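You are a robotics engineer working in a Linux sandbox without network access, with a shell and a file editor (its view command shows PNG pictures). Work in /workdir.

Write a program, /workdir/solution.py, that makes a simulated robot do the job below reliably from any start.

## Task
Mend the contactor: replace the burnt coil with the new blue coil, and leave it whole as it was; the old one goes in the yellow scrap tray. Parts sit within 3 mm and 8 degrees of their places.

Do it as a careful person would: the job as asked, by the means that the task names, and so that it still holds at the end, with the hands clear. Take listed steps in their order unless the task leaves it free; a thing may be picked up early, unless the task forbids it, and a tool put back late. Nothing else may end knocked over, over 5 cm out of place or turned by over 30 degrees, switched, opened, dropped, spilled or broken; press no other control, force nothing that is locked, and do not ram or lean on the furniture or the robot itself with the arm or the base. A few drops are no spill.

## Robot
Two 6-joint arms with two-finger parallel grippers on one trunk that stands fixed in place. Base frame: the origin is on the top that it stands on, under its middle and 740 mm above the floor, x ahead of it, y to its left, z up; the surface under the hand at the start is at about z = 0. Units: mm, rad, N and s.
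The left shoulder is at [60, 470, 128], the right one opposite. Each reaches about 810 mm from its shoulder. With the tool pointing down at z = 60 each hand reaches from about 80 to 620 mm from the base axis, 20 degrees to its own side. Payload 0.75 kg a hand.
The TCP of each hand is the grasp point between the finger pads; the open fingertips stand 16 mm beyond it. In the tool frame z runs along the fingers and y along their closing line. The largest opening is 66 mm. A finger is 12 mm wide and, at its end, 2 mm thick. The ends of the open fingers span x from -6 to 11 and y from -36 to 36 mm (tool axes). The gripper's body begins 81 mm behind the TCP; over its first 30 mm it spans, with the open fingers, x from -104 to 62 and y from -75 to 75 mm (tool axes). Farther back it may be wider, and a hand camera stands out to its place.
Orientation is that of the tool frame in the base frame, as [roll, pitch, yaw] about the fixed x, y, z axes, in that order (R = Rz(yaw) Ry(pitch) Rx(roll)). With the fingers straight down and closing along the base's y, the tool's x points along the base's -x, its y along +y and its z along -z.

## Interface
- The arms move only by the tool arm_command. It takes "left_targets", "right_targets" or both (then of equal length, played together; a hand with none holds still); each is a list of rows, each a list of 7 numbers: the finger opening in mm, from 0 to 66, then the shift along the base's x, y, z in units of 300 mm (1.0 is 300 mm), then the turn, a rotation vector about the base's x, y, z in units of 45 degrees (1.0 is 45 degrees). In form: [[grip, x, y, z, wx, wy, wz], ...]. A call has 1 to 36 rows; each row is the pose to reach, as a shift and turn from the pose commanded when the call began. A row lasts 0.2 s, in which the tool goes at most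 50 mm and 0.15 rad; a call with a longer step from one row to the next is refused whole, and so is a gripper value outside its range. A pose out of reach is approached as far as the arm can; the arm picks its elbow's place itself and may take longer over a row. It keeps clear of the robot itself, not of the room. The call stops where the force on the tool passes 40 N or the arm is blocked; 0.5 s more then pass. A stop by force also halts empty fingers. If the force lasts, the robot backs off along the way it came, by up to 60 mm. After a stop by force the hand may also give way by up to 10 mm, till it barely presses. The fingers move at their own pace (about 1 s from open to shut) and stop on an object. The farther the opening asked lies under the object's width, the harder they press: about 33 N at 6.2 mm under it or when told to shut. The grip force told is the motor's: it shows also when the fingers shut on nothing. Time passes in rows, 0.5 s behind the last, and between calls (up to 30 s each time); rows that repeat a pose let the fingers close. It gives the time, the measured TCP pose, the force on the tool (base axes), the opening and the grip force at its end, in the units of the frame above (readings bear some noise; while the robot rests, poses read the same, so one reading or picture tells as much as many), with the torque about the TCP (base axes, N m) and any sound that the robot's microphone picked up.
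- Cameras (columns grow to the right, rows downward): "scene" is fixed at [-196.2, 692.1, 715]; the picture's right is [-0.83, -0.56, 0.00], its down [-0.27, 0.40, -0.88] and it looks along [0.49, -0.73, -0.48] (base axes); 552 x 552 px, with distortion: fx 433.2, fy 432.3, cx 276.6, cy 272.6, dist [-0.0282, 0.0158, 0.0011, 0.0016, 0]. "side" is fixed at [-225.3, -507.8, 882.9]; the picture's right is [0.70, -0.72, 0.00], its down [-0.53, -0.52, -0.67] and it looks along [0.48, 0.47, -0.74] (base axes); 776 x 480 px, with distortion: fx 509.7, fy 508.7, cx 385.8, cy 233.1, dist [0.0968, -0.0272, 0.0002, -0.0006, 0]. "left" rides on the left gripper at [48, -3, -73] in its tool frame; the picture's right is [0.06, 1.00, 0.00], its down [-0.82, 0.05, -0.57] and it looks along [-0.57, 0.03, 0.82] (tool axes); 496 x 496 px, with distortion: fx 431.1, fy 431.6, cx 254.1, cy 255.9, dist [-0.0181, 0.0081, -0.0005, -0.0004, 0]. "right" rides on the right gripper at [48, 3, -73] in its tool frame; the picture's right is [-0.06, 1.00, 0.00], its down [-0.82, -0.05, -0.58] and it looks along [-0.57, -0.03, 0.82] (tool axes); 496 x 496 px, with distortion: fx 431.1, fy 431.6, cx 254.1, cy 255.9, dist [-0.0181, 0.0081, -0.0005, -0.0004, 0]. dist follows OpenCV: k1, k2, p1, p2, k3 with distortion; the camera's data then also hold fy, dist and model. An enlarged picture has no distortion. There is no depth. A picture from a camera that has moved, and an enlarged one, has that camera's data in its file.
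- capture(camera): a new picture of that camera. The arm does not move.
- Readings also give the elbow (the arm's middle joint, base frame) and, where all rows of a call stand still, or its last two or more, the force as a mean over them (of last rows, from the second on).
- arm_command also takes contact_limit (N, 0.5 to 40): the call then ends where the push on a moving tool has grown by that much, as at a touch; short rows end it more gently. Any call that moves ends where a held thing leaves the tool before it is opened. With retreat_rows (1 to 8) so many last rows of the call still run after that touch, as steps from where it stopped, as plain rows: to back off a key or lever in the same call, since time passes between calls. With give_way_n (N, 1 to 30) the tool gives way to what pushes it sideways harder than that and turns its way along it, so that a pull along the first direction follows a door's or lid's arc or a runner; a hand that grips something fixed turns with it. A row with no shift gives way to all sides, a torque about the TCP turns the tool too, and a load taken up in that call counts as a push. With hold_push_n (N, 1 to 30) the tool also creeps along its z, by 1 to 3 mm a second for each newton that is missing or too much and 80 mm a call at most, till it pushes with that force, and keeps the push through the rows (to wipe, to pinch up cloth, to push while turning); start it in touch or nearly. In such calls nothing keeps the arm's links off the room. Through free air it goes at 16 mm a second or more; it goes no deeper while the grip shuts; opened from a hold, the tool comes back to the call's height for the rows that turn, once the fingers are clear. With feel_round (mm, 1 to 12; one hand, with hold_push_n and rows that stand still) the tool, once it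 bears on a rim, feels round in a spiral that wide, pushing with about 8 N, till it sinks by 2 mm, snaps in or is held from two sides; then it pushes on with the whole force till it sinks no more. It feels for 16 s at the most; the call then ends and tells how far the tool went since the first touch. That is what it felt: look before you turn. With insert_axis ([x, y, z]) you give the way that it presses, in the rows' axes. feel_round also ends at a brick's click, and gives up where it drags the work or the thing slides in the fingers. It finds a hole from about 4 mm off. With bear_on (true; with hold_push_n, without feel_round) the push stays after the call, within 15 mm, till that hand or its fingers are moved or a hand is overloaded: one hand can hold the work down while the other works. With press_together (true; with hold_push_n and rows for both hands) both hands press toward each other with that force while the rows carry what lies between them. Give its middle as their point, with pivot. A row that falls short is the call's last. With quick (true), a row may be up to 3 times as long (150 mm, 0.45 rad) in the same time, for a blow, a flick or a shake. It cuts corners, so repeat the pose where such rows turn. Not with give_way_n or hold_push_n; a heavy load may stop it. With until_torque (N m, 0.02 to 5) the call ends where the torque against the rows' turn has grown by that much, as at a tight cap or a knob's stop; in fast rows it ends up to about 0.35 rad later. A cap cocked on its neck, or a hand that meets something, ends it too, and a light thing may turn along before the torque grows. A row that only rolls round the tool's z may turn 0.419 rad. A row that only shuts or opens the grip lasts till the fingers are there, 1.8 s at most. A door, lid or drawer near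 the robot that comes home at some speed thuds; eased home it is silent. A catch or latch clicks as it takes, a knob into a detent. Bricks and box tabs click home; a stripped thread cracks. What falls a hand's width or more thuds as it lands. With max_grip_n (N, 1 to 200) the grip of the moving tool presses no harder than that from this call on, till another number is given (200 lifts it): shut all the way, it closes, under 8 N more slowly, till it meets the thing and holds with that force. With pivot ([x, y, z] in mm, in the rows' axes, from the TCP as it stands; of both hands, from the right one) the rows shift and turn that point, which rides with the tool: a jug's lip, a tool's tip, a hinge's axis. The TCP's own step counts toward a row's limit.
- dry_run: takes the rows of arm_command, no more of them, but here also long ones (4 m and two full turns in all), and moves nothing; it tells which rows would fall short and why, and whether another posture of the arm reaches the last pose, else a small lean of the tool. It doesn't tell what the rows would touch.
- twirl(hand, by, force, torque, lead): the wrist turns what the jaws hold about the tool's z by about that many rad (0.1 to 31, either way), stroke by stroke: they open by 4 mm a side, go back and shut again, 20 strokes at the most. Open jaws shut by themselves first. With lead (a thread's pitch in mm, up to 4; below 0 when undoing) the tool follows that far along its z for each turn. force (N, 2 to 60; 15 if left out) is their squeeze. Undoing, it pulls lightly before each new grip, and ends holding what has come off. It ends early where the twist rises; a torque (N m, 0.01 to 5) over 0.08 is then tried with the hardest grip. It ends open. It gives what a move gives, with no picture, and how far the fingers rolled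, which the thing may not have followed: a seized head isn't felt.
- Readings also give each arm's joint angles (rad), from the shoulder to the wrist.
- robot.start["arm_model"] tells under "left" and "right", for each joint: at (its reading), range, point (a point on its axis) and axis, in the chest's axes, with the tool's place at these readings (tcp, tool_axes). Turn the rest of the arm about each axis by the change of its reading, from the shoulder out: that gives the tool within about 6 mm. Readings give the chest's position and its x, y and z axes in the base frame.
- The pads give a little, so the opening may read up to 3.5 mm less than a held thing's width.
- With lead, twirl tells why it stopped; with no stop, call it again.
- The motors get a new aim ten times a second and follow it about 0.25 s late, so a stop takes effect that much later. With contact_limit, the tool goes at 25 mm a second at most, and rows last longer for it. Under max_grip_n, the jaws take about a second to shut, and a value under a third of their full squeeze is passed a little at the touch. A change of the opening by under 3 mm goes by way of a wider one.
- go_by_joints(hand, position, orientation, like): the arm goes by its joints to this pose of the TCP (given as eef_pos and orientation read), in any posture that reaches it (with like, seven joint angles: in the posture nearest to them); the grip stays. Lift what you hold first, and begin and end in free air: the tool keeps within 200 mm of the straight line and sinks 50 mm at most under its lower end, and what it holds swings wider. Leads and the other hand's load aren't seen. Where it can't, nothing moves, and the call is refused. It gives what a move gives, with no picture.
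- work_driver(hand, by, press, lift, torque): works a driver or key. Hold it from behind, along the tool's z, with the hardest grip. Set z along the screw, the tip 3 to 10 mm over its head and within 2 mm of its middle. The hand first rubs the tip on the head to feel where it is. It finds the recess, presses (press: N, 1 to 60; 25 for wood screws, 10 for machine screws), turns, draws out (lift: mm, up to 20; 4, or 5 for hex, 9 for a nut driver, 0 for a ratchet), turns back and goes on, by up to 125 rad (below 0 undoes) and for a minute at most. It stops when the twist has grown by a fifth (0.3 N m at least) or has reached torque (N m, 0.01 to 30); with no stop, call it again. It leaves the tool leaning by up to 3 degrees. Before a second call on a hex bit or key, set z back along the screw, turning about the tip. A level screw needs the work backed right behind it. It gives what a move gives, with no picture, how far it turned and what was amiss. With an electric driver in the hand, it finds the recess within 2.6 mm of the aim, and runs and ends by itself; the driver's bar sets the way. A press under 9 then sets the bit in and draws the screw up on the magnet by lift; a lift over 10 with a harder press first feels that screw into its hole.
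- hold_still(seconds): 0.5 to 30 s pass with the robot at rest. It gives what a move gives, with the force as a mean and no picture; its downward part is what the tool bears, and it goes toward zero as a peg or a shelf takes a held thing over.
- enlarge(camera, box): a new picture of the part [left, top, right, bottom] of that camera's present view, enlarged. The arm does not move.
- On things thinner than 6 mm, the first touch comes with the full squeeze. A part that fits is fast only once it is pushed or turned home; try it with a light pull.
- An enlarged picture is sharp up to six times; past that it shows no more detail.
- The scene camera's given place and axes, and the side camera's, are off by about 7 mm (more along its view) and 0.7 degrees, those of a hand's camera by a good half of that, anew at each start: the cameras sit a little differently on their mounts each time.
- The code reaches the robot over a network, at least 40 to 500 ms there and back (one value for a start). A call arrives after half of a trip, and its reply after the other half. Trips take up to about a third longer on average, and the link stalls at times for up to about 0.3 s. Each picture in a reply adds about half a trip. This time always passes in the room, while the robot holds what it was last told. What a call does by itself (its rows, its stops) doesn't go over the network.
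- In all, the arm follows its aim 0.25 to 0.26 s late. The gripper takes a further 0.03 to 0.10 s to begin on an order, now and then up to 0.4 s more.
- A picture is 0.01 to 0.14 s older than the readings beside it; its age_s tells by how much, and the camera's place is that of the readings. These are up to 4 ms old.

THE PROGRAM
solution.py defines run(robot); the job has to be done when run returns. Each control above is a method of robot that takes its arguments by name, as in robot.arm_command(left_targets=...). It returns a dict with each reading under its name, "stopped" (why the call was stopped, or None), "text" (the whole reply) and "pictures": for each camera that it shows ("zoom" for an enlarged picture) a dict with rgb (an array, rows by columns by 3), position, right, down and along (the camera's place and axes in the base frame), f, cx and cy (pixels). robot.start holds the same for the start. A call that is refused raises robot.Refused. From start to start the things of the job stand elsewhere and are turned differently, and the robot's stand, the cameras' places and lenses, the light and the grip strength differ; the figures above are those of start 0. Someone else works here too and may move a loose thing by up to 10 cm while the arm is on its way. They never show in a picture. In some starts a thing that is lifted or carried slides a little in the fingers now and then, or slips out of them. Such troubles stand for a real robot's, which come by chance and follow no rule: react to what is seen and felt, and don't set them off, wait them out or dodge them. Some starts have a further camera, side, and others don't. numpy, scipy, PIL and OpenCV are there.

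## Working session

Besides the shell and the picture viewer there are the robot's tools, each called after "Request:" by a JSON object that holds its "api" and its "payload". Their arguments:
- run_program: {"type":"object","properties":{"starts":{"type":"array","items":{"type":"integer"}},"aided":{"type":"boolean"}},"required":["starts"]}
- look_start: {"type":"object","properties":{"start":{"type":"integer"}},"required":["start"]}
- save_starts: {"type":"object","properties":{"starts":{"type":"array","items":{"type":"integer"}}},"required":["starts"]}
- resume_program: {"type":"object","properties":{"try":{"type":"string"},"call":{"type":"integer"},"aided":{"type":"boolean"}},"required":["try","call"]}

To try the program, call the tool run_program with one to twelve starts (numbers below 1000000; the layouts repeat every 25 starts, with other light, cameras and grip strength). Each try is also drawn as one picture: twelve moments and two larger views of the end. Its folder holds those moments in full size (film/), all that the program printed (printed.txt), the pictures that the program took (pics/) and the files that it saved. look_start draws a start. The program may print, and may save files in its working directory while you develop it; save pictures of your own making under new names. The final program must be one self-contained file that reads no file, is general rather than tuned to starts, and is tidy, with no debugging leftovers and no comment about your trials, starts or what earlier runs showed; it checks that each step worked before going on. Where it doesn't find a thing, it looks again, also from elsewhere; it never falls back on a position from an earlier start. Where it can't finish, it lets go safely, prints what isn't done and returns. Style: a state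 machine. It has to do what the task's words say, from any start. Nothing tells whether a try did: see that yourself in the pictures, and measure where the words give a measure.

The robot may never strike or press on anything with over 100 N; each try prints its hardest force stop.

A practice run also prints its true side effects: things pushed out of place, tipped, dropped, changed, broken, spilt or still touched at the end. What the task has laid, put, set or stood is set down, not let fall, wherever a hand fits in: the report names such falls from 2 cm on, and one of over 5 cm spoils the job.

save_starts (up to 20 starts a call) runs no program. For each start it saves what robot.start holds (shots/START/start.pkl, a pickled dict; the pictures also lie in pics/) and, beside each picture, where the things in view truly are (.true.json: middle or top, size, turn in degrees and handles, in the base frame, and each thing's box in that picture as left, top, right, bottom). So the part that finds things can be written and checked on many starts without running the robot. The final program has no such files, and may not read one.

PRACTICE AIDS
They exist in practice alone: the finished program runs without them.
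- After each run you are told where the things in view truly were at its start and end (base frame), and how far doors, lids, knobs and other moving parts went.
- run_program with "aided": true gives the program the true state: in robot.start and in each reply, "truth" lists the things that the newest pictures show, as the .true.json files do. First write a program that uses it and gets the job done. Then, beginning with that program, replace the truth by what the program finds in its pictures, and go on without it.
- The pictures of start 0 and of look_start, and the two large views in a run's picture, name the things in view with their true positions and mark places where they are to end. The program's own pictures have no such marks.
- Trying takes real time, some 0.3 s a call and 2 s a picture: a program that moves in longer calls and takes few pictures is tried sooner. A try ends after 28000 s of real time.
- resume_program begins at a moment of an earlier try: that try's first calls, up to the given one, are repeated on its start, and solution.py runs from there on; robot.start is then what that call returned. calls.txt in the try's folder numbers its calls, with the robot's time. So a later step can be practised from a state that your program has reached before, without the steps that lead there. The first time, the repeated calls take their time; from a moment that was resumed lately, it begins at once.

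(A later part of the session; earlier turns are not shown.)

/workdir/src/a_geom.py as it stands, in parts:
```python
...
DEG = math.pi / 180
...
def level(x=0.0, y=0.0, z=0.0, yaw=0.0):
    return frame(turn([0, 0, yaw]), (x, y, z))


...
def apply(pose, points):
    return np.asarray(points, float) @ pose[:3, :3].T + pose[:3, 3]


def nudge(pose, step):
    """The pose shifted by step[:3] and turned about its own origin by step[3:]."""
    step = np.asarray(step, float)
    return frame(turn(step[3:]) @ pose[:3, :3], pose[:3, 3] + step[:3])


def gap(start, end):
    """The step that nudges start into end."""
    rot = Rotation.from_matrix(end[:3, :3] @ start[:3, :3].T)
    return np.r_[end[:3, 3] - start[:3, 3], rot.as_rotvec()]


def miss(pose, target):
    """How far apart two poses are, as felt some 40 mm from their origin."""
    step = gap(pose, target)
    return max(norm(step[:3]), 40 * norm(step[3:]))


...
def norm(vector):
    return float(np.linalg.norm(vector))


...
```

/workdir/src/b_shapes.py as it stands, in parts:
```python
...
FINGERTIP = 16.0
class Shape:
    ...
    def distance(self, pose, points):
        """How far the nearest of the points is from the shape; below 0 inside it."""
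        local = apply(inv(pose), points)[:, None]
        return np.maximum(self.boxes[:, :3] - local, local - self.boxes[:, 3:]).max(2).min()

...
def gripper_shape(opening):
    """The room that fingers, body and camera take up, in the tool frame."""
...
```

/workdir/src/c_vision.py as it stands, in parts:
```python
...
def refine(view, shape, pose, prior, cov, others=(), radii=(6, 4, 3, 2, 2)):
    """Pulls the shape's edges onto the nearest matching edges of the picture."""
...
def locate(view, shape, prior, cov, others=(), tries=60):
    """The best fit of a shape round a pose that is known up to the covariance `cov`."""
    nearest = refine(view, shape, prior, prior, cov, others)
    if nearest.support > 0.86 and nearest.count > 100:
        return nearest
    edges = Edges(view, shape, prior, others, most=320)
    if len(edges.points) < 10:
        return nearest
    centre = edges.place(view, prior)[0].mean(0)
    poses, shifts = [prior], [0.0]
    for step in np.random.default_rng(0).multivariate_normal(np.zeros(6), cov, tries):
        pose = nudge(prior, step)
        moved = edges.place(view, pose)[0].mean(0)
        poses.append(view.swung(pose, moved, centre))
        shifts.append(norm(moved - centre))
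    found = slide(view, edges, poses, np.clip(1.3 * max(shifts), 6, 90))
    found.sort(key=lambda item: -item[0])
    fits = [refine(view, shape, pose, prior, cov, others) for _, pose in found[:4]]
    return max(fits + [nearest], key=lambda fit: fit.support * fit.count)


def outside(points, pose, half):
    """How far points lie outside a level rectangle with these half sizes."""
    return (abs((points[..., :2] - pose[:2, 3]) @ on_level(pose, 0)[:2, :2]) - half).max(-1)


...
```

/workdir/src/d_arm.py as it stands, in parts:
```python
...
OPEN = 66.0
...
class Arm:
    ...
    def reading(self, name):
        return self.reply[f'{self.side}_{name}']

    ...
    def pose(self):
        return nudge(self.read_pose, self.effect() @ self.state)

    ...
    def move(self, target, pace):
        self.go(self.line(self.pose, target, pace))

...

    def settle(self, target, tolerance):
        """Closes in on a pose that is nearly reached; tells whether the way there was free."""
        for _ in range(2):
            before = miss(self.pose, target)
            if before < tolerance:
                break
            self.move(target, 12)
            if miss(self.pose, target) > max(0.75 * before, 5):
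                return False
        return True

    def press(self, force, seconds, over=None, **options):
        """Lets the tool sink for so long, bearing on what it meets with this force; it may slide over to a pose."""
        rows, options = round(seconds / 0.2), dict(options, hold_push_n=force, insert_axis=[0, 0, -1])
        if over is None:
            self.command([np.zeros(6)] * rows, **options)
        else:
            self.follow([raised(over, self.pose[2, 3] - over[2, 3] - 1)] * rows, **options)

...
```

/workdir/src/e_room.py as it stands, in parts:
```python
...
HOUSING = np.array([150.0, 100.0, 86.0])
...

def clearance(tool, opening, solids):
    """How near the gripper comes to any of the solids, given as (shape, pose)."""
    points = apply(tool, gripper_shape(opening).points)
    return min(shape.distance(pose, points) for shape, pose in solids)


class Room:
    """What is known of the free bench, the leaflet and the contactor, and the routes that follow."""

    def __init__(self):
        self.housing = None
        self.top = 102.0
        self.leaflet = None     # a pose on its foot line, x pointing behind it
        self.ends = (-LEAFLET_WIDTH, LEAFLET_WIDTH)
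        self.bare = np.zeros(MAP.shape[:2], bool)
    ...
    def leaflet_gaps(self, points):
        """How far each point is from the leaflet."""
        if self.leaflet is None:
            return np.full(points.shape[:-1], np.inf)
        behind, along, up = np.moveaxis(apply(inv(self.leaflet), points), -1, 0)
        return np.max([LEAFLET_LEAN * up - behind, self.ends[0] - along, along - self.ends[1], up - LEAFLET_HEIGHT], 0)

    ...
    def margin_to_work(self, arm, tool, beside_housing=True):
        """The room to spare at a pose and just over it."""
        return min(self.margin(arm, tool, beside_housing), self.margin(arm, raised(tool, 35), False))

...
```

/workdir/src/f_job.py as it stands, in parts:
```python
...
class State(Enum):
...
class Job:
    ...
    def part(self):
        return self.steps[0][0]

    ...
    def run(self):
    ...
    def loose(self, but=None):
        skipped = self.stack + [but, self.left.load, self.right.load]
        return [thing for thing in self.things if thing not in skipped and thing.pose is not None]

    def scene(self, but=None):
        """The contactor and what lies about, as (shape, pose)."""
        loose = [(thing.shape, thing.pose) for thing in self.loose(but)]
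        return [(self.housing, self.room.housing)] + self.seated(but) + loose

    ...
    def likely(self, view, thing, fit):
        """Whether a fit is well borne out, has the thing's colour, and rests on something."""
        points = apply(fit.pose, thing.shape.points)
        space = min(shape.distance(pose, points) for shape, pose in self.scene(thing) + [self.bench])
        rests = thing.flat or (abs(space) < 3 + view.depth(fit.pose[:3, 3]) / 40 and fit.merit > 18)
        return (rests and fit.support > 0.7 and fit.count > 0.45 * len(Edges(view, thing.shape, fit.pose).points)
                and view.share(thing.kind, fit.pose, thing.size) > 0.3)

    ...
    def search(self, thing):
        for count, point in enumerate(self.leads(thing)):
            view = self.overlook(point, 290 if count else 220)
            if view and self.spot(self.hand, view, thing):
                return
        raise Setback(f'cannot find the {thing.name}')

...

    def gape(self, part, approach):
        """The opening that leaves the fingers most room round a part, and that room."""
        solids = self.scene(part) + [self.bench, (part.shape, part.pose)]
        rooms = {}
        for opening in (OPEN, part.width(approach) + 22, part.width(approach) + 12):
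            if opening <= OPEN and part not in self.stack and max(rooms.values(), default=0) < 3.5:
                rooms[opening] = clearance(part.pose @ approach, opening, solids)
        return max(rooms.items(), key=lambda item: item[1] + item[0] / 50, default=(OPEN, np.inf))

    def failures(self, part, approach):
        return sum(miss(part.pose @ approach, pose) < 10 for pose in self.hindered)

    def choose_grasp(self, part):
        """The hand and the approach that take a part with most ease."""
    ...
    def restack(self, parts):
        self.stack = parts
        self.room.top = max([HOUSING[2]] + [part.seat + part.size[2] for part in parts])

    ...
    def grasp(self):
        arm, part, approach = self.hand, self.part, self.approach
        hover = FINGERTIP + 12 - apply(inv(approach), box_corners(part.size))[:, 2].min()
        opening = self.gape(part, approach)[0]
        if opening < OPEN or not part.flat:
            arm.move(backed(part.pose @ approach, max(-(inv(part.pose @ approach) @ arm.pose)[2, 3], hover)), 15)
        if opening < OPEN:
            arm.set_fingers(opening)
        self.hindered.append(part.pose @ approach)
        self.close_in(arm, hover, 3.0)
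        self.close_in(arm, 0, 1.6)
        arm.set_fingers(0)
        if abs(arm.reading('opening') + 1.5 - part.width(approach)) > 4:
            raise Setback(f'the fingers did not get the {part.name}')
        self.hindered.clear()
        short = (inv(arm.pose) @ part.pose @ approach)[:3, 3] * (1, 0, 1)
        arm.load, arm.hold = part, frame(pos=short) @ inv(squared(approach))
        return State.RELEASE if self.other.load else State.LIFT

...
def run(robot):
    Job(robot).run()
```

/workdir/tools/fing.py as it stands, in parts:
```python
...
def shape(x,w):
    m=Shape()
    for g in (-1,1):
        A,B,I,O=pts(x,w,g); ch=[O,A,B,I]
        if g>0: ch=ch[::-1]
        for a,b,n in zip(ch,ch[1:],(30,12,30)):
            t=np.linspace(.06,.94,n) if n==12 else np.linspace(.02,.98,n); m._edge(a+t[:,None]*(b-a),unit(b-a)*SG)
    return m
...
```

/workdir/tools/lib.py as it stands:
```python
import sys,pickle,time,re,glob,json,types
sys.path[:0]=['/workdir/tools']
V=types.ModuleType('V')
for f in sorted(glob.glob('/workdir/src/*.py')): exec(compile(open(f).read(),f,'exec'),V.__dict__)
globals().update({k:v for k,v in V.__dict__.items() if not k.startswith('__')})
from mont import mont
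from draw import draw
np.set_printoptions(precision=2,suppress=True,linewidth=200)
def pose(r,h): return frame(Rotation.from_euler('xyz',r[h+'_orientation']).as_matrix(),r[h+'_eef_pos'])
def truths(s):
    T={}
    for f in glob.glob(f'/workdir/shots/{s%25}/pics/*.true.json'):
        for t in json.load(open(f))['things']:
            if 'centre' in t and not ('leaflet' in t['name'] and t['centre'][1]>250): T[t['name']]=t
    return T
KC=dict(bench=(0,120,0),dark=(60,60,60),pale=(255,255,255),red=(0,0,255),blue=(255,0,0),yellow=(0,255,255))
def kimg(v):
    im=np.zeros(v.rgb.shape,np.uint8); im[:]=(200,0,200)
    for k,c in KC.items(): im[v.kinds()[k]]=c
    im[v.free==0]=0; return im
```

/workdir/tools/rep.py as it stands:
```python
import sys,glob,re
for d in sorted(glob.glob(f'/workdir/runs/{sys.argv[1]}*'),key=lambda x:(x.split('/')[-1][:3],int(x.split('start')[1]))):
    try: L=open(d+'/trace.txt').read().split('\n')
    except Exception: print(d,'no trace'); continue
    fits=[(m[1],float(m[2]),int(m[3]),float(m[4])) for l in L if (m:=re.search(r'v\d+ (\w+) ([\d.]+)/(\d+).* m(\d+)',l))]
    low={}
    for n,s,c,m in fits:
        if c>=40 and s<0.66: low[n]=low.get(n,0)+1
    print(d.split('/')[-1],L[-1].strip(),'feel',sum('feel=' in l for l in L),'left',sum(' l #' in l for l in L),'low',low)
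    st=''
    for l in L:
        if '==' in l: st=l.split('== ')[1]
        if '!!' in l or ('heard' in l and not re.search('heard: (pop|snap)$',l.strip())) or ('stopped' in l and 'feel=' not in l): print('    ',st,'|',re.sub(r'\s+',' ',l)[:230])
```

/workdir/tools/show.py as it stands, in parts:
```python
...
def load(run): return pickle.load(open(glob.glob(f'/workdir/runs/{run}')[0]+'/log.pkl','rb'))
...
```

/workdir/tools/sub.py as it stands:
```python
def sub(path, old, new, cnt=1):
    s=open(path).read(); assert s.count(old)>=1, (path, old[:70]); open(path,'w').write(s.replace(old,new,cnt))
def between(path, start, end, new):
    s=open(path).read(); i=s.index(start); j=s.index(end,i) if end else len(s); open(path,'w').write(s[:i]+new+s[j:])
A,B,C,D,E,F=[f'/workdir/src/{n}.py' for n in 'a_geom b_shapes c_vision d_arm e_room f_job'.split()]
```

```bash
cd /workdir && python tools/rep.py 026 | cut -c1-200; grep -n "== " runs/026_start57/trace.txt | awk '{printf "%s ", $0; if (NR%4==0) print ""}' | sed 's/  */ /g'
```

```text
026_start49 397.4 cpu 60 pictures 94 feel 0 left 25 low {'cover': 2}
     GRASP new coil |  43.7 !! Setback('the fingers do not get to the new coil')
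     GRASP arc cover |  334.0 !! Setback('the arc cover is no longer under the hand')
026_start57 568.8 cpu 141 pictures 127 feel 0 left 26 low {'whole': 1, 'armature': 3, 'housing': 31}
     FIT armature |  379.9 !! Setback('the armature does not go in')
     OFFER armature |  384.6 r #273 cmd n4 g0 (238.9 -40.5 91.9 y-89.6 t35.3) o50.0 F [-1.5 -1. 0.2] stopped in row 4 (right hand): the force on the tool passed its limit at 40 N (the readings are fro
     OFFER armature |  384.6 !! Setback('the right arm was stopped: stopped in row 4 (right hand): the force on the tool passed its limit at 40 N (the readings are from after the stop); the commanded 
     OFFER armature |  389.4 r #276 cmd n13 g0 (244.9 -44.1 102.4 y-90.9 t35.2) o40.4 F [-1.8 -4. -0.6] stopped in row 2 (right hand): the force on the tool passed its limit at 40 N (the readings are 
     OFFER armature |  389.4 !! Setback('the right arm was stopped: stopped in row 2 (right hand): the force on the tool passed its limit at 40 N (the readings are from after the stop); the commanded 
     OFFER armature |  392.7 !! Setback('the armature slipped out of the fingers')
     GRASP arc cover |  481.6 !! Setback('the fingers do not get to the arc cover')
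     FIT arc cover |  556.5 r #368 cmd n9 g0 (247.6 -20.0 98.4 y-90.0 t0.3) o53.3 F [0.3 0. 5.1] hold=5 heard: snap | stops so far: 2, the hardest at 40 N
026_start58 387.1 cpu 65 pictures 97 feel 0 left 1 low {'new': 1}
026_start59 408.8 cpu 51 pictures 86 feel 0 left 21 low {}
026_start60 422.7 cpu 67 pictures 94 feel 0 left 22 low {'housing': 4}
026_start61 351.8 cpu 57 pictures 85 feel 0 left 7 low {'armature': 2, 'fingers': 1, 'housing': 1}
     GRASP armature |  240.3 !! Setback('the armature is no longer under the hand')
026_start62 381.0 cpu 56 pictures 84 feel 0 left 19 low {}
     GRASP armature |  252.4 !! Setback('the fingers do not get to the armature')
026_start63 324.1 cpu 52 pictures 85 feel 0 left 1 low {}
026_start64 417.1 cpu 60 pictures 97 feel 0 left 22 low {}
     GRASP retainer |  252.7 !! Setback('the fingers do not get to the retainer')
026_start65 341.9 cpu 44 pictures 77 feel 0 left 1 low {}
026_start66 447.0 cpu 58 pictures 83 feel 0 left 23 low {}
     GRASP armature |  288.2 !! Setback('the fingers do not get to the armature')
026_start67 437.6 cpu 70 pictures 105 feel 0 left 25 low {'tray': 1}
     GRASP arc cover |  349.9 !! Setback('the fingers do not get to the arc cover')
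3: 0.0 == SURVEY arc cover 36: 32.8 == AIM new coil 37: 32.8 == FIND new coil 44: 42.8 == GRASP new coil 
52: 51.5 == LIFT new coil 57: 53.1 == PARK new coil 70: 71.0 == CHECK new coil 76: 73.8 == AIM arc cover 
77: 73.8 == FIND arc cover 84: 83.7 == GRASP arc cover 92: 92.7 == LIFT arc cover 96: 94.2 == PARK arc cover 
107: 108.6 == CHECK arc cover 113: 111.9 == AIM armature 114: 111.9 == FIND armature 119: 115.8 == GRASP armature 
128: 124.3 == LIFT armature 133: 126.2 == PARK armature 146: 144.5 == CHECK armature 152: 146.9 == AIM retainer 
153: 146.9 == FIND retainer 157: 149.2 == GRASP retainer 166: 156.7 == LIFT retainer 171: 158.4 == PARK retainer 
184: 175.7 == CHECK retainer 190: 178.9 == AIM burnt coil 194: 181.3 == FIND burnt coil 198: 184.5 == GRASP burnt coil 
207: 192.0 == LIFT burnt coil 212: 194.9 == SCRAP burnt coil 228: 213.6 == CHECK burnt coil 233: 214.9 == AIM new coil 
234: 214.9 == FIND new coil 239: 218.3 == GRASP new coil 250: 228.5 == LIFT new coil 255: 230.2 == FIT new coil 
289: 256.3 == CHECK new coil 294: 259.0 == AIM retainer 295: 259.0 == FIND retainer 300: 261.5 == GRASP retainer 
310: 270.8 == LIFT retainer 315: 272.4 == FIT retainer 339: 291.6 == CHECK retainer 345: 294.2 == AIM armature 
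346: 294.2 == FIND armature 359: 301.5 == GRASP armature 369: 315.4 == LIFT armature 376: 317.1 == FIT armature 
505: 379.9 == RECOVER armature 507: 382.2 == OFFER armature 510: 384.6 == RECOVER armature 512: 386.2 == OFFER armature 
516: 389.4 == RECOVER armature 518: 390.5 == OFFER armature 521: 392.7 == RECOVER armature 541: 398.7 == AIM armature 
542: 398.7 == FIND armature 561: 418.5 == GRASP armature 570: 447.2 == LIFT armature 575: 449.1 == FIT armature 
607: 472.2 == CHECK armature 613: 474.4 == AIM arc cover 614: 474.4 == FIND arc cover 619: 477.4 == GRASP arc cover 
623: 481.6 == RECOVER arc cover 627: 485.2 == AIM arc cover 628: 485.2 == FIND arc cover 635: 494.2 == GRASP arc cover 
646: 503.8 == LIFT arc cover 651: 505.5 == PARK arc cover 662: 519.9 == AIM arc cover 663: 519.9 == FIND arc cover 
671: 528.9 == GRASP arc cover 680: 538.2 == LIFT arc cover 685: 539.9 == FIT arc cover 708: 561.2 == CHECK arc cover 
713: 563.3 == AIM 714: 563.3 == FINISH 
```

View /workdir/runs/026_start57/film.png

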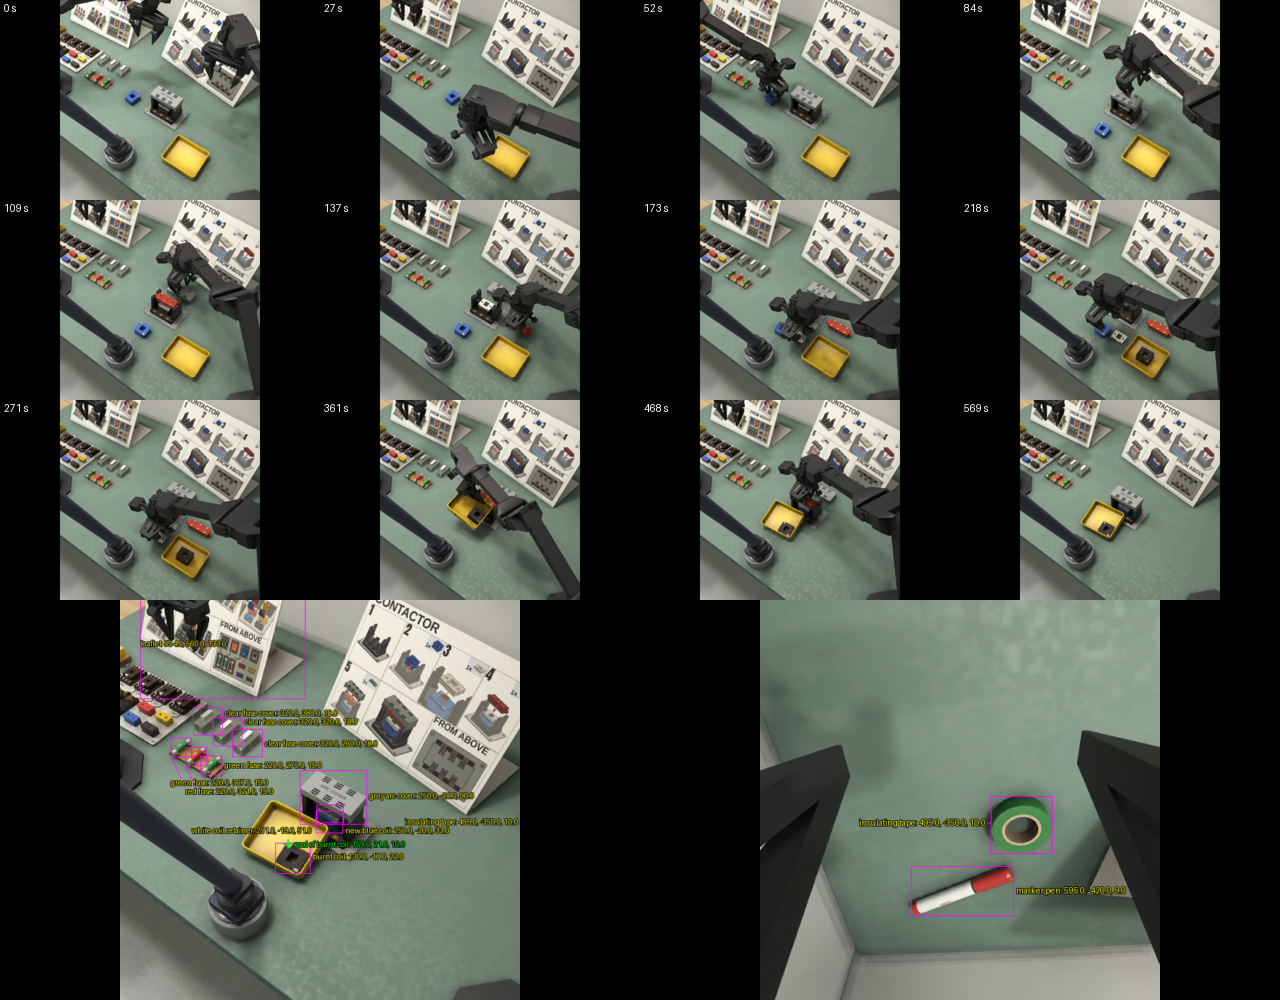

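```bash
cd /workdir && sed -n '133,152p;346,392p' runs/026_start57/trace.txt | cut -c1-170; grep -n "tray" runs/026_start57/trace.txt | cut -c1-150 | head -20
```

```text
 126.2 == PARK armature
 129.2  r #79 cmd n3 g0 (245.9 -20.6 122.9 y-90.2 t1.2) o31.3 F [ 1.1  0.5 -4.3]   
 131.5  r #80 cmd n8 g0 (248.3 -166.5 111.0 y-89.7 t1.0) o31.3 F [ 2.5  4.1 -1.8]   
 132.4  r #81 cmd n1 g0 (250.1 -168.1 105.0 y-90.0 t0.6) o31.3 F [0.4 0.  0.9]   
 134.2  r #82 cmd n5 g0 (249.6 -168.8 57.3 y-90.0 t0.6) o31.3 F [0.8 0.3 0.5]   
 134.2       TRUE red armature [254.0, -167.0, 49.0] -90.0 1
 134.2    v25 armature 0.81/194 (249.7 -169.8 36.5 y-89.6 t1.9) d 2.0 1.7 m1
 134.2    v25 housing 0.85/113 (246.1 -23.0 0.5 y-89.9 t0.1) d 1.2 0.1 m1
 137.2  r #84 cmd n6 g0 (251.8 -167.5 27.7 y-90.3 t1.1) o31.3 F [-0.6  0.7  0. ] cont=16  
 139.4  r #85 cmd n8 g0 (251.4 -167.5 20.5 y-90.2 t1.0) o31.3 F [ 0.5 -0.3  4. ] hold=3  
 141.5  r #86 cmd n2 g46 (251.7 -167.1 20.4 y-90.1 t1.0) o46.3 F [1.5 2.1 0. ]   
 143.0  r #87 cmd n4 g46 (251.4 -168.5 48.4 y-90.0 t1.8) o46.3 F [-0.4  0.4 -2.9]   
 144.5  r #88 cmd n2 g66 (251.5 -168.6 49.4 y-90.0 t1.9) o65.4 F [ 0.2  0.7 -2.6]   
 144.5 == CHECK armature
 145.6  r #89 cmd n2 g66 (251.3 -168.2 60.5 y-90.0 t1.9) o65.4 F [ 0.9  0.5 -2.9]   
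 146.9  r #90 cmd n3 g66 (252.8 -202.3 91.8 y-90.3 t0.5) o65.4 F [ 3.   3.7 -1.3]   
 146.9       TRUE red armature [255.0, -166.0, 12.0] -90.0 0
 146.9    v26 housing 0.86/251 (247.2 -23.0 -0.4 y-90.1 t0.1) d 0.5 0.1 m0
 146.9    v26 armature 0.98/258 (251.6 -169.3 0.3 y-89.9 t0.1) d 0.4 0.1 m0
 146.9 == AIM retainer
 294.2 == FIND armature
 294.2   GRIP right across [ 0. -1.  0.] along [ 0.  0. -1.] at [-3.  0. 22.] gape [66.  8.] spare 126
 296.7  r #202 cmd n6 g66 (250.1 -196.8 97.0 y-89.6 t0.7) o65.8 F [ 2.4  2.9 -1.2]   
 297.6  r #203 cmd n1 g66 (252.3 -196.4 86.4 y-90.0 t0.2) o65.8 F [-0.1  1.3  1.5]   
 297.6       TRUE red armature [207.0, -212.0, 12.0] -90.0 0
 297.6    v64 housing 0.87/243 (247.1 -22.4 0.2 y-90.0 t0.1) d 0.5 0.1 m0
 297.6    v64 armature 0.12/251 (235.8 -182.5 0.0 y-89.9 t0.0) d 20.6 0.0 m12
 297.6    v64 armature 0.87/162 (204.2 -214.5 0.4 y90.1 t0.0) d 7.0 0.1 m2
 297.6   SPOT v64 armature (204.2 -214.5 12.0 y-89.9 t0.0) 1s
 297.6   GRIP right across [ 0. -1.  0.] along [ 0.  0. -1.] at [-3.  0. 22.] gape [66.  2.] spare 82
 301.5  r #205 cmd n4 g66 (207.0 -240.3 87.6 y-90.0 t0.1) o65.8 F [ 2.   3.7 -0.7]   
 301.5    v65 housing 0.80/213 (247.4 -22.7 -0.3 y-90.0 t0.0) d 0.3 0.0 m0
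 301.5    v65 armature 0.95/258 (204.3 -214.8 0.3 y-90.1 t0.0) d 0.4 0.2 m0
 301.5 == GRASP armature
 303.7  r #207 cmd n4 g66 (201.7 -214.3 50.7 y-90.0 t0.4) o65.8 F [-1.5 -3.2  0. ]   
 304.6  r #208 cmd n1 g66 (205.5 -211.8 51.9 y-89.7 t0.2) o65.8 F [-1.4 -2.5 -0.5]   
 304.6    v66 housing 0.75/148 (247.2 -22.8 -0.3 y-90.0 t0.0) d 0.3 0.0 m0
 304.6    v66 armature 0.92/223 (204.3 -214.8 -0.1 y-90.0 t0.1) d 0.1 0.1 m0
 307.5  r #210 cmd n7 g66 (203.9 -211.7 24.2 y-90.4 t0.0) o65.8 F [0.3 0.5 2.3] cont=20  
 308.4  r #211 cmd n1 g66 (204.1 -211.5 21.6 y-90.0 t0.2) o65.8 F [0.1 0.6 2.9]   
 308.4    v67 housing 0.80/49 (247.3 -23.1 -0.5 y-90.0 t0.0) d 0.6 0.0 m1
 308.4    v67 armature 0.86/222 (204.3 -214.3 0.2 y-90.1 t0.2) d 0.5 0.2 m0
 315.4  r #213 cmd n2 g0 (203.9 -211.7 21.4 y-89.0 t0.1) o34.3 F [ 0.1 -0.6  3.3]   
 315.4 == LIFT armature
 317.1  r #214 cmd n5 g0 (203.7 -213.4 42.4 y-89.5 t0.9) o34.9 F [-0.2  0.3 -7.3]   
 317.1       TRUE red armature [208.0, -213.0, 34.0] -89.0 1
 317.1       TRUE burnt coil [137.0, -187.0, 32.0] -89.0 7
 317.1       TRUE yellow scrap tray [137.0, -188.0, 30.0] -89.0 7
 317.1    v68 armature 0.75/202 (204.9 -216.2 21.7 y-89.1 t1.2) d 1.3 1.1 m4
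 317.1    v68 housing 0.79/57 (247.3 -22.7 0.4 y-90.0 t0.0) d 0.4 0.0 m0
 317.1 == FIT armature
 319.6  r #216 cmd n3 g0 (204.0 -212.9 66.3 y-89.6 t0.9) o34.9 F [ 0.  -0.1 -7.2]   
 322.6  r #217 cmd n11 g0 (248.3 -19.2 118.3 y-90.7 t1.2) o34.9 F [-2.1 -6.8 -5.5]   
 322.6       TRUE red armature [252.0, -19.0, 109.0] -91.0 1
 322.6       TRUE burnt coil [182.0, 9.0, 105.0] -90.0 8
 322.6       TRUE yellow scrap tray [182.0, 7.0, 103.0] -91.0 8
 322.6    v69 armature 0.70/201 (249.9 -21.6 97.2 y-90.6 t0.6) d 0.5 0.7 m0
 322.6    v69 housing 0.18/67 (247.2 -22.9 0.0 y-90.0 t0.0) d 0.1 0.0 m0
 324.7  r #219 cmd n1 g0 (244.7 -17.8 113.9 y-90.2 t1.9) o34.9 F [ 2.8  5.4 -3.6]   
 324.7       TRUE red armature [249.0, -18.0, 105.0] -90.0 1
 324.7       TRUE burnt coil [178.0, 9.0, 100.0] -90.0 9
 324.7       TRUE yellow scrap tray [178.0, 8.0, 98.0] -90.0 9
 324.7    v70 armature 0.74/201 (246.4 -20.4 93.1 y-90.2 t0.2) d 0.2 0.3 m0
 324.7    v70 housing 0.29/69 (248.0 -22.8 -0.2 y-90.0 t0.1) d 0.7 0.1 m0
 326.8  r #221 cmd n1 g0 (246.3 -20.2 111.7 y-90.2 t1.9) o34.9 F [ 2.1  6.4 -2.7]   
 326.8       TRUE red armature [250.0, -21.0, 102.0] -90.0 1
 326.8       TRUE burnt coil [180.0, 7.0, 98.0] -90.0 9
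11:   6.5       TRUE yellow scrap tray [126.0, -187.0, 15.0] -89.0 0
21:  21.3   SPOT v5 scrap tray no 0s
25:  24.6   SPOT v6 scrap tray no 0s
28:  27.3    v7 tray 0.89/242 (121.9 -189.1 -0.7 y90.8 t0.3) d 4.6 0.8 m1
29:  27.3   SPOT v7 scrap tray (121.9 -189.1 15.0 y90.8 t0.0) 1s
193: 181.3    v33 tray 0.89/287 (123.3 -189.8 -0.8 y90.6 t0.2) d 1.8 0.3 m1
373: 317.1       TRUE yellow scrap tray [137.0, -188.0, 30.0] -89.0 7
381: 322.6       TRUE yellow scrap tray [182.0, 7.0, 103.0] -91.0 8
387: 324.7       TRUE yellow scrap tray [178.0, 8.0, 98.0] -90.0 9
393: 326.8       TRUE yellow scrap tray [180.0, 5.0, 96.0] -90.0 9
399: 329.3       TRUE yellow scrap tray [181.0, 6.0, 98.0] -90.0 4
405: 331.5       TRUE yellow scrap tray [180.0, 6.0, 96.0] -90.0 7
415: 335.8       TRUE yellow scrap tray [179.0, 5.0, 95.0] -90.0 10
421: 338.4       TRUE yellow scrap tray [179.0, 3.0, 93.0] -90.0 17
428: 342.2       TRUE yellow scrap tray [178.0, 4.0, 93.0] -90.0 19
434: 344.4       TRUE yellow scrap tray [178.0, 3.0, 93.0] -89.0 19
439: 346.6       TRUE yellow scrap tray [178.0, 3.0, 92.0] -89.0 19
447: 348.8       TRUE yellow scrap tray [177.0, 3.0, 92.0] -89.0 20
462: 358.3       TRUE yellow scrap tray [177.0, 3.0, 92.0] -88.0 20
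481: 369.2       TRUE yellow scrap tray [177.0, 3.0, 93.0] -88.0 20
```

```bash
cd /workdir && for s in 49 57 62 64 66 67; do echo "## $s"; grep -B5 -A9 "do not get to" runs/026_start$s/trace.txt | grep -v housing | cut -c1-150; done
```

```text
## 49
  40.8  r #24 cmd n1 g56 (267.0 66.1 51.4 y7.1 t0.1) o56.0 F [ 0.8  2.1 -2.4]   
  40.8    v10 new 0.95/160 (270.9 65.6 0.1 y7.5 t0.1) d 0.5 0.1 m0
  42.9  r #26 cmd n4 g56 (265.2 65.3 36.0 y7.5 t0.5) o56.0 F [ 3.3  8.9 -0.2] cont=20  
  43.7  r #27 cmd n1 g56 (269.3 64.7 38.7 y7.4 t0.7) o56.0 F [-3.4 -7.7  0.6]   
  43.7 !! Setback('the fingers do not get to the new coil')
  43.7 == RECOVER new coil
  44.7  l #28 cmd n2 g66 (308.7 400.3 227.8 y-179.6 t0.4) o66.1 F [-0.8  0.3 -0.1]   
  45.9  r #29 cmd n2 g66 (269.5 65.9 38.7 y7.6 t0.8) o65.7 F [-1.1 -2.3  0.2]   
  47.4  r #30 cmd n4 g66 (270.5 67.2 69.5 y7.6 t0.8) o65.7 F [-0.9 -2.9 -2.3]   
  47.4 == AIM new coil
  47.4 == FIND new coil
  47.4   GRIP left across [0. 1. 0.] along [ 0.  0. -1.] at [ 3.   0.  28.5] gape [56.  3.] spare 74
  50.5  r #31 cmd n4 g66 (264.1 50.3 108.5 y7.7 t0.7) o65.7 F [ 1.5  2.7 -1.4]   
  55.1  r #32 cmd n20 g66 (301.5 -274.3 216.6 y-131.3 t2.4) o65.7 F [2.9 2.1 1.9]   
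## 57
 477.4    v110 cover 0.85/351 (361.4 -20.9 -0.7 y-89.5 t0.1) d 0.9 0.1 m1
 477.4 == GRASP arc cover
 480.7  r #316 cmd n5 g66 (359.4 -15.0 54.2 y-89.2 t0.4) o65.6 F [-3.9 -6.  -1.1]   stops so far: 2, the hardest at 40 N
 481.6  r #317 cmd n1 g66 (360.4 -17.8 46.4 y-89.6 t0.7) o65.6 F [5.  7.2 0.8]   stops so far: 2, the hardest at 40 N
 481.6 !! Setback('the fingers do not get to the arc cover')
 481.6 == RECOVER arc cover
 482.7  l #318 cmd n2 g66 (308.3 398.6 231.4 y-180.0 t0.5) o65.6 F [-1.2  0.1  0.8]   stops so far: 2, the hardest at 40 N
 483.8  r #319 cmd n2 g66 (360.5 -18.1 46.7 y-89.6 t0.7) o65.6 F [4.3 5.4 0.4]   stops so far: 2, the hardest at 40 N
 485.2  r #320 cmd n4 g66 (361.1 -18.9 76.2 y-89.6 t0.8) o65.6 F [ 0.2  1.4 -1.4]   stops so far: 2, the hardest at 40 N
 485.2 == AIM arc cover
 485.2 == FIND arc cover
 485.2   GRIP right across [0. 1. 0.] along [ 0.  0. -1.] at [ 3.  0. 22.] gape [66.   6.3] spare 34
 487.4  r #321 cmd n3 g66 (363.5 -16.6 108.9 y-89.7 t0.3) o65.6 F [-1.7 -1.  -1.9]   stops so far: 2, the hardest at 40 N
 492.1  r #322 cmd n20 g66 (361.0 0.1 110.2 y132.1 t3.2) o65.6 F [-4.4 -7.4 -1.8]   stops so far: 2, the hardest at 40 N
## 62
 248.8  r #184 cmd n5 g66 (357.3 14.5 51.9 y-89.8 t0.3) o65.8 F [-4.6 -7.2 -1.4]   
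 248.8    v58 armature 0.96/224 (359.1 10.5 0.5 y-90.1 t0.1) d 0.5 0.1 m0
 251.5  r #186 cmd n6 g66 (358.7 14.7 24.6 y-89.7 t0.2) o65.8 F [1.1 1.5 1.7] cont=20  
 252.4  r #187 cmd n1 g66 (357.4 12.5 15.1 y-90.0 t0.4) o65.7 F [2.3 5.7 5.4]   
 252.4 !! Setback('the fingers do not get to the armature')
 252.4 == RECOVER armature
 253.5  l #188 cmd n2 g66 (308.9 400.1 228.8 y180.0 t0.0) o66.2 F [-0.9  0.2  0.3]   
 254.6  r #189 cmd n2 g66 (357.4 12.6 15.3 y-90.2 t0.4) o65.8 F [3.4 6.6 2. ]   
 256.2  r #190 cmd n4 g66 (358.9 14.5 47.4 y-90.2 t0.5) o65.8 F [-1.  -1.4 -2.1]   
 256.2 == AIM armature
 256.2 == FIND armature
 256.2   GRIP left across [0. 1. 0.] along [ 0.  0. -1.] at [ 3.  0. 22.] gape [66.   7.1] spare 14
 259.5  r #191 cmd n6 g66 (354.1 5.0 106.5 y-90.4 t0.9) o65.8 F [ 0.1  0.6 -3.5]   
 263.2  r #192 cmd n15 g66 (311.1 -398.9 255.0 y179.9 t2.4) o65.8 F [3.4 0.4 1.7]   
## 64
 249.7    v59 retainer 1.00/139 (140.4 -70.6 -0.1 y-89.9 t0.0) d 0.1 0.0 m0
 249.7 == GRASP retainer
 251.9  r #195 cmd n6 g66 (139.6 -73.2 35.4 y-89.7 t0.3) o65.5 F [-0.7 -3.6 -0.8]   
 252.7  r #196 cmd n1 g66 (141.5 -62.7 38.4 y-89.8 t0.6) o65.5 F [-0.4 -3.9  0. ]   
 252.7 !! Setback('the fingers do not get to the retainer')
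 252.7 == RECOVER retainer
 253.7  l #197 cmd n2 g66 (308.2 400.5 228.5 y-179.8 t0.1) o65.9 F [-0.7  0.4  1. ]   
 254.8  r #198 cmd n2 g66 (141.5 -61.8 38.8 y-89.8 t0.6) o65.5 F [-1.3 -3.4 -0.3]   
 256.2  r #199 cmd n4 g66 (141.0 -62.1 66.5 y-90.0 t0.0) o65.5 F [ 0.3 -0.4 -2.9]   
 256.2 == AIM retainer
 256.2 == FIND retainer
 256.2   GRIP left across [0. 1. 0.] along [ 0.  0. -1.] at [ 3.   0.  18.7] gape [66.   4.7] spare 24
 258.7  r #200 cmd n4 g66 (141.2 -60.9 110.0 y-90.3 t0.1) o65.5 F [-0.1  0.2 -3. ]   
 262.2  r #201 cmd n14 g66 (304.5 -399.1 241.3 y179.7 t2.2) o65.5 F [-1.9 -1.4 -2.5]   
## 66
 281.0 == GRASP armature
 283.9  r #166 cmd n4 g66 (208.8 24.2 51.6 y-89.7 t0.5) o66.3 F [-1.6 -5.1  0.1]   
 283.9    v56 armature 0.98/223 (208.0 20.3 0.3 y-89.3 t0.1) d 0.4 0.2 m0
 287.0  r #168 cmd n6 g66 (208.3 25.3 23.6 y-89.0 t0.2) o66.3 F [1.  0.9 1. ] cont=20  
 288.2  r #169 cmd n1 g66 (206.6 22.3 17.2 y-89.0 t0.6) o66.3 F [ 1.3  5.5 -0.8]   
 288.2 !! Setback('the fingers do not get to the armature')
 288.2 == RECOVER armature
 289.5  l #170 cmd n2 g66 (310.9 399.3 224.5 y179.6 t0.8) o66.3 F [-3.5  0.  -2.6]   
 290.9  r #171 cmd n2 g66 (206.4 22.0 16.4 y-89.0 t0.5) o66.3 F [ 1.9  5.6 -1.4]   
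 292.6  r #172 cmd n4 g66 (207.0 23.0 44.8 y-89.2 t0.7) o66.3 F [ 0.6  1.8 -2. ]   
 292.6 == AIM armature
 292.6 == FIND armature
 292.6   GRIP left across [0. 1. 0.] along [ 0.  0. -1.] at [ 3.  0. 22.] gape [66.  8.] spare 89
 295.7  r #173 cmd n2 g66 (207.6 23.9 61.6 y-89.3 t0.7) o66.3 F [ 0.7  1.1 -2.7]   
 299.8  r #174 cmd n16 g66 (309.4 -402.4 244.5 y178.6 t3.7) o66.3 F [ 0.4 -0.1 -3.4]   
## 67
 346.7  r #267 cmd n1 g66 (359.3 -17.1 17.7 y-89.9 t0.5) o66.2 F [ 4.6  7.3 -1.3]   
 346.7    v85 cover 0.87/265 (359.5 -19.9 -0.0 y-90.1 t0.1) d 0.1 0.1 m0
 348.3  r #269 cmd n1 g66 (359.6 -18.1 20.7 y-90.3 t0.2) o66.2 F [ 5.5  8.1 -1.7] cont=20  
 349.1  r #270 cmd n1 g66 (359.6 -18.2 24.0 y-90.3 t0.1) o66.2 F [-2.1 -3.8 -0.7]   
 349.9  r #271 cmd n1 g66 (361.2 -16.1 26.7 y-89.9 t0.6) o66.2 F [-3.3 -5.7 -0.1]   
 349.9 !! Setback('the fingers do not get to the arc cover')
 349.9 == RECOVER arc cover
 351.0  l #272 cmd n2 g66 (310.0 399.4 228.6 y179.6 t0.6) o65.5 F [2.6 0.5 1.4]   
 352.0  r #273 cmd n2 g66 (361.2 -15.9 26.7 y-89.9 t0.6) o66.2 F [-4.1 -5.2  0.3]   
 353.6  r #274 cmd n5 g66 (361.1 -15.6 50.2 y-89.8 t0.4) o66.2 F [-0.4  0.1 -2.2]   
 353.6 == AIM arc cover
 353.6 == FIND arc cover
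 353.6   GRIP right across [0. 1. 0.] along [ 0.  0. -1.] at [ 3.  0. 22.] gape [66.   6.3] spare 14
 356.7  r #275 cmd n5 g66 (361.7 -14.4 103.6 y-89.0 t0.1) o66.2 F [-0.1  0.  -2.7]   
 361.4  r #276 cmd n20 g66 (360.0 0.3 110.5 y132.2 t3.6) o66.2 F [-2.2 -2.4 -0.6]   
```

```bash
cd /workdir && python - <<'E'
import glob,re,numpy as np,collections
Fz=[];op=collections.defaultdict(list);big=[]
for f in sorted(glob.glob('runs/0[12]*/trace.txt')):
    st=''
    L=open(f).read().split('\n')
    for i,l in enumerate(L):
        if '== ' in l: st=l.split('== ')[1]
        m=re.search(r'cmd n(\d+) g(\d+) \(.* t([\d.]+)\) o([\d.]+) F \[(.*?)\](.*)',l)
        if not m: continue
        F=np.array(m[5].split(),float)
        if st.startswith('GRASP') and float(m[3])<15:
            if m[2]!='0':
                Fz.append(F[2])
                if F[2]>7: big.append((f,i))
            else: op[st[6:]].append(float(m[4]))
print(np.percentile(Fz,[0,1,50,90,99,99.9,100]),len(Fz))
for k,v in op.items(): print(k,len(v),np.round(np.percentile(v,[0,2,10,50,90,98,100]),1))
last=None
for f,i in big[:14]:
    L=open(f).read().split('\n')
    print(f[5:16],L[i][:130])
E
```

```text
[-4.5    -2.8     0.5     2.1     3.2     7.0772  7.6   ] 1303
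new coil 61 [22.7 26.8 43.2 43.5 43.6 43.8 49.6]
arc cover 83 [ 0.  15.  52.9 53.2 53.4 53.5 53.6]
armature 64 [23.6 30.9 31.1 31.4 31.6 31.7 34.3]
retainer 69 [34.6 34.6 34.7 34.9 35.2 48.1 51. ]
burnt coil 36 [43.2 43.3 43.3 43.4 43.7 43.8 43.9]
015_start46  690.0  r #380 cmd n12 g36 (198.7 -93.6 82.5 y-90.0 t3.4) o35.6 F [-1.2 -0.9  7.6] cont=20  
015_start46  691.7  r #382 cmd n1 g36 (197.7 -93.1 80.4 y-89.7 t3.9) o35.3 F [-5.5 -5.9  7.5]   
```

```bash
cd /workdir/tools && python - <<'E'
from sub import *
between(F,"    def gape(self, part, approach):","    def failures(",'''    def gape(self, part, approach):
        """The opening that leaves the fingers most room and nothing else between them, and that room."""
        if part in self.stack:
            return OPEN, np.inf
        tool, width, others = part.pose @ approach, part.width(approach), self.scene(part)
        rooms = {OPEN: -np.inf}
        for opening in (OPEN, width + 22, width + 12, width + 7):
            if opening <= OPEN and max(rooms.values()) < 3.5 and clear_stroke(tool, opening, width, others):
                rooms[opening] = clearance(tool, opening, others + [self.bench, (part.shape, part.pose)])
        return max(rooms.items(), key=lambda item: item[1] + item[0] / 50)

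''')
between(E,"def clearance(","class Room:",'''def nearest(points, solids):
    """How near the points come to any of the solids, given as (shape, pose)."""
    return min(shape.distance(pose, points) for shape, pose in solids)


def clearance(tool, opening, solids):
    return nearest(apply(tool, gripper_shape(opening).points), solids)


def clear_stroke(tool, opening, width, solids):
    """Whether the fingertips meet none of the solids as they close from an opening to a width."""
    stroke = itertools.product((-3, 4, 11), np.arange(width / 2 + 1, opening / 2 + 3.1, 1.5), (-1, 1))
    return nearest(apply(tool, [(x, side * y, FINGERTIP) for x, y, side in stroke]), solids) > 0


''')
sub(F,'''        points = apply(fit.pose, thing.shape.points)
        space = min(shape.distance(pose, points) for shape, pose in self.scene(thing) + [self.bench])
''','''        space = nearest(apply(fit.pose, thing.shape.points), self.scene(thing) + [self.bench])
''')
sub(C,'''    nearest = refine(view, shape, prior, prior, cov, others)
    if nearest.support > 0.86 and nearest.count > 100:
        return nearest
''','''    first = refine(view, shape, prior, prior, cov, others)
    if first.support > 0.86 and first.count > 100:
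        return first
''')
sub(C,'''        return nearest
    centre''','''        return first
    centre''')
sub(C,"fits + [nearest]","fits + [first]")
sub(F,"        if abs(arm.reading('opening') + 1.5 - part.width(approach)) > 4:","        if not -4.5 < arm.reading('opening') - part.width(approach) < 1.5:")
between(D,"    def settle(","    def press(",'''    def settle(self, target, tolerance):
        """Closes in on a pose that is nearly reached; tells whether the fingers are free to get there."""
        for _ in range(2):
            if miss(self.pose, target) < tolerance:
                break
            along = self.pose[:3, 2]
            if gap(self.pose, target)[:3] @ along > 2.5 and self.reading('ft_force') @ along < -12:
                return False
            self.move(target, 12)
        return True

''')
E
grep -n "nearest" ../src/*.py | head -20
cat > mc.py <<'E'
from show import *
import os,multiprocessing as mp
s0=pickle.load(open('/workdir/shots/0/start.pkl','rb'))
class R: start=s0; Refused=Exception
TN={'grey arc cover':'cover','red armature':'armature','white coil retainer':'retainer','burnt coil':'burnt','new blue coil':'new','yellow scrap tray':'tray'}
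def cases(run):
    L=load(run); T={}; out=[]; seen=set(); fit=False
    for l in L['lines']:
        m=re.search(r'TRUE (.*) \[(.*)\] (\S+)',l)
        if m: T[TN[m[1]]]=(np.array(eval(m[2])),float(m[3]))
        if '== SCRAP' in l: fit=True
        m=re.search('== FIND (.*)',l)
        if m and (fit or m[1]=='new coil') and (m[1],fit) not in seen and m[1]!='burnt coil':
            seen.add((m[1],fit)); out.append((m[1],fit,dict(T)))
    return L['room'],out
def outline(t,pose):
    xs=np.linspace(-1,1,24); h=t.size[:2]/2
    return apply(pose,[(a*h[0],b*h[1],0) for x in xs for a,b in ((x,1),(x,-1),(1,x),(-1,x))])
def one(run):
    room,cs=cases(run); rng=np.random.default_rng(int(run.split('start')[1])); res=[]
    for name,fit,T in cs:
        j=Job(R()); vars(j.room).update(room); off=room['housing'][:2,3]-[250,round((room['housing'][1,3]+20)/50)*50-20]
        for k,(c,y) in T.items(): t=getattr(j,k); t.pose=level(*(c[:2]+off),c[2]-t.size[2]/2,y*DEG)
        j.restack([t for t in (j.burnt,j.new,j.retainer,j.armature,j.cover) if t.pose is None and t is not j.new or t.pose is not None and t.pose[2,3]>15])
        p=[t for t in j.things if t.name==name][0]; j.steps=[(p,State.FIT)]; base=p.pose; n=0
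        for _ in range(60):
            a=rng.uniform(0,7); p.pose=nudge(base,np.r_[rng.uniform(30,100)*np.array([np.cos(a),np.sin(a)]),0,0,0,0]); o=outline(p,p.pose)
            gaps=dict(housing=outside(o,room['housing'],HOUSING[:2]/2).min(),leaflet=j.room.leaflet_gaps(o).min(),mast=np.linalg.norm(o[:,:2],axis=1).min()-45,fuses=room['housing'][1,3]+260-o[:,1].max())
            gaps.update({t.name:min(outside(o,t.pose,t.size[:2]/2).min(),outside(outline(t,t.pose),p.pose,p.size[:2]/2).min()) for t in j.loose(p)})
            k=min(gaps,key=gaps.get)
            if gaps[k]<4: continue
            t0=time.process_time()
            try:
                arm,ap=j.choose_grasp(p); g=j.gape(p,ap); r=(arm.side[0],g[0],round(g[1],1),round(j.room.margin_to_work(arm,p.pose@ap,False)),round(math.degrees(math.acos(min(1,-ap[2,2])))),round(norm(ap[:2,3])))
            except Setback: r=None
            res.append((run,name,np.round(p.pose[:2,3]),k,round(gaps[k]),r,round(time.process_time()-t0))); n+=1
            if n==int(os.environ.get('N',4)): break
    return res
if __name__=='__main__':
    runs=[d.split('/')[-1] for g in sys.argv[1:] for d in sorted(glob.glob(f'/workdir/runs/{g}*'))]
    with mp.get_context('spawn').Pool(2) as p: res=sum(p.map(one,runs,1),[])
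    print(len(res),'none',sum(r[5] is None for r in res),'room<0',sum(r[5] is not None and r[5][2]<0 for r in res),'spare<0',sum(r[5] is not None and r[5][3]<0 for r in res),'left',sum(r[5] is not None and r[5][0]=='l' for r in res))
    for r in res:
        if r[5] is None or r[5][2]<1 or r[5][3]<-2: print(*r)
E
OMP_NUM_THREADS=1 timeout 560 python mc.py 026
```

```text
../src/b_shapes.py:76:        """How far the nearest of the points is from the shape; below 0 inside it."""
../src/c_vision.py:209:    """Pulls the shape's edges onto the nearest matching edges of the picture."""
../src/e_room.py:16:def nearest(points, solids):
../src/e_room.py:22:    return nearest(apply(tool, gripper_shape(opening).points), solids)
../src/e_room.py:28:    return nearest(apply(tool, [(x, side * y, FINGERTIP) for x, y, side in stroke]), solids) > 0
../src/f_job.py:209:        space = nearest(apply(fit.pose, thing.shape.points), self.scene(thing) + [self.bench])
224 none 0 room<0 3 spare<0 14 left 45
026_start49 new coil [162. -98.] housing 12 ('r', np.float64(51.0), np.float64(0.8), 4, 0, 3) 2
026_start57 arc cover [339. -64.] housing 14 ('r', np.float64(61.0), np.float64(0.4), 66, 0, 3) 1
026_start58 arc cover [ 169. -117.] housing 4 ('r', np.float64(61.0), np.float64(-1.0), 80, 0, 3) 4
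026_start60 retainer [159. -38.] housing 13 ('r', np.float64(48.0), np.float64(0.4), 39, 0, 3) 1
026_start60 armature [ 159. -141.] housing 16 ('r', np.float64(39.0), np.float64(0.3), 92, 0, 3) 4
026_start60 arc cover [324. -96.] housing 6 ('r', np.float64(61.0), np.float64(0.8), 23, 0, 3) 4
026_start60 arc cover [355.  38.] leaflet 9 ('r', 66.0, np.float64(0.8), 0, 24, 3) 23
026_start60 arc cover [352.   0.] leaflet 11 ('r', 66.0, np.float64(6.3), -5, 0, 3) 13
026_start62 armature [384. -32.] leaflet 20 ('r', 66.0, np.float64(16.0), -3, 0, 3) 6
026_start62 arc cover [157. -72.] housing 16 ('r', np.float64(61.0), np.float64(-0.2), 46, 0, 3) 3
026_start63 retainer [117. -40.] mast 55 ('r', 66.0, np.float64(5.2), -3, 0, 3) 0
026_start63 arc cover [336. -44.] housing 14 ('r', np.float64(61.0), np.float64(0.1), 48, 0, 3) 2
026_start65 retainer [  90. -150.] armature 15 ('r', np.float64(43.0), np.float64(0.6), 33, 0, 3) 1
026_start65 armature [ 167. -101.] housing 14 ('r', np.float64(54.0), np.float64(-0.8), 70, 0, 3) 5
026_start65 arc cover [407.  15.] leaflet 12 ('l', 66.0, np.float64(6.3), -3, 0, 3) 17
```

```bash
cd /workdir && python - <<'E'
import glob,re,numpy as np
# moves by the other worker as they show in the traces
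for f in sorted(glob.glob('runs/*/trace.txt')):
    T={};st='';L=open(f).read().split('\n'); slip=set()
    for l in L:
        if '== ' in l: st=l.split('== ')[1]
        if 'slipped' in l or 'DROP' in l: slip.add(st.split()[-1])
        m=re.search(r'TRUE (.*) \[(.*)\] (\S+) (\S+)',l)
        if m:
            c=np.array(eval(m[2])); o=T.get(m[1]); T[m[1]]=(c,float(m[3]))
            if o and o[0][2]<18 and abs(c[2]-o[0][2])<1 and np.linalg.norm(c-o[0])>15 and m[1].split()[-1] not in slip and not st.startswith(('CHECK','PARK')): print(f[5:16],st,'|',m[1],o[0][:2],'->',c[:2],round(np.linalg.norm(c-o[0])),float(m[3])-o[1])
E
```

```text
010_start1/ GRASP burnt coil | red armature [ 390. -385.] -> [ 329. -392.] 61 -1.0
013_start35 GRASP retainer | white coil retainer [ 248. -190.] -> [ 311. -205.] 65 -1.0
013_start36 GRASP arc cover | grey arc cover [364. -66.] -> [400.   1.] 76 6.0
013_start36 FIND arc cover | grey arc cover [400.   1.] -> [411.  20.] 22 0.0
014_start40 FIND armature | red armature [ 133. -189.] -> [ 128. -250.] 61 0.0
026_start49 GRASP arc cover | grey arc cover [363. -65.] -> [354.   3.] 69 0.0
026_start57 FIND armature | red armature [ 255. -166.] -> [ 207. -212.] 66 0.0
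026_start58 FIND new coil | new blue coil [392. -75.] -> [415. -16.] 63 2.0
026_start61 GRASP armature | red armature [137.   0.] -> [140. -64.] 64 0.0
```

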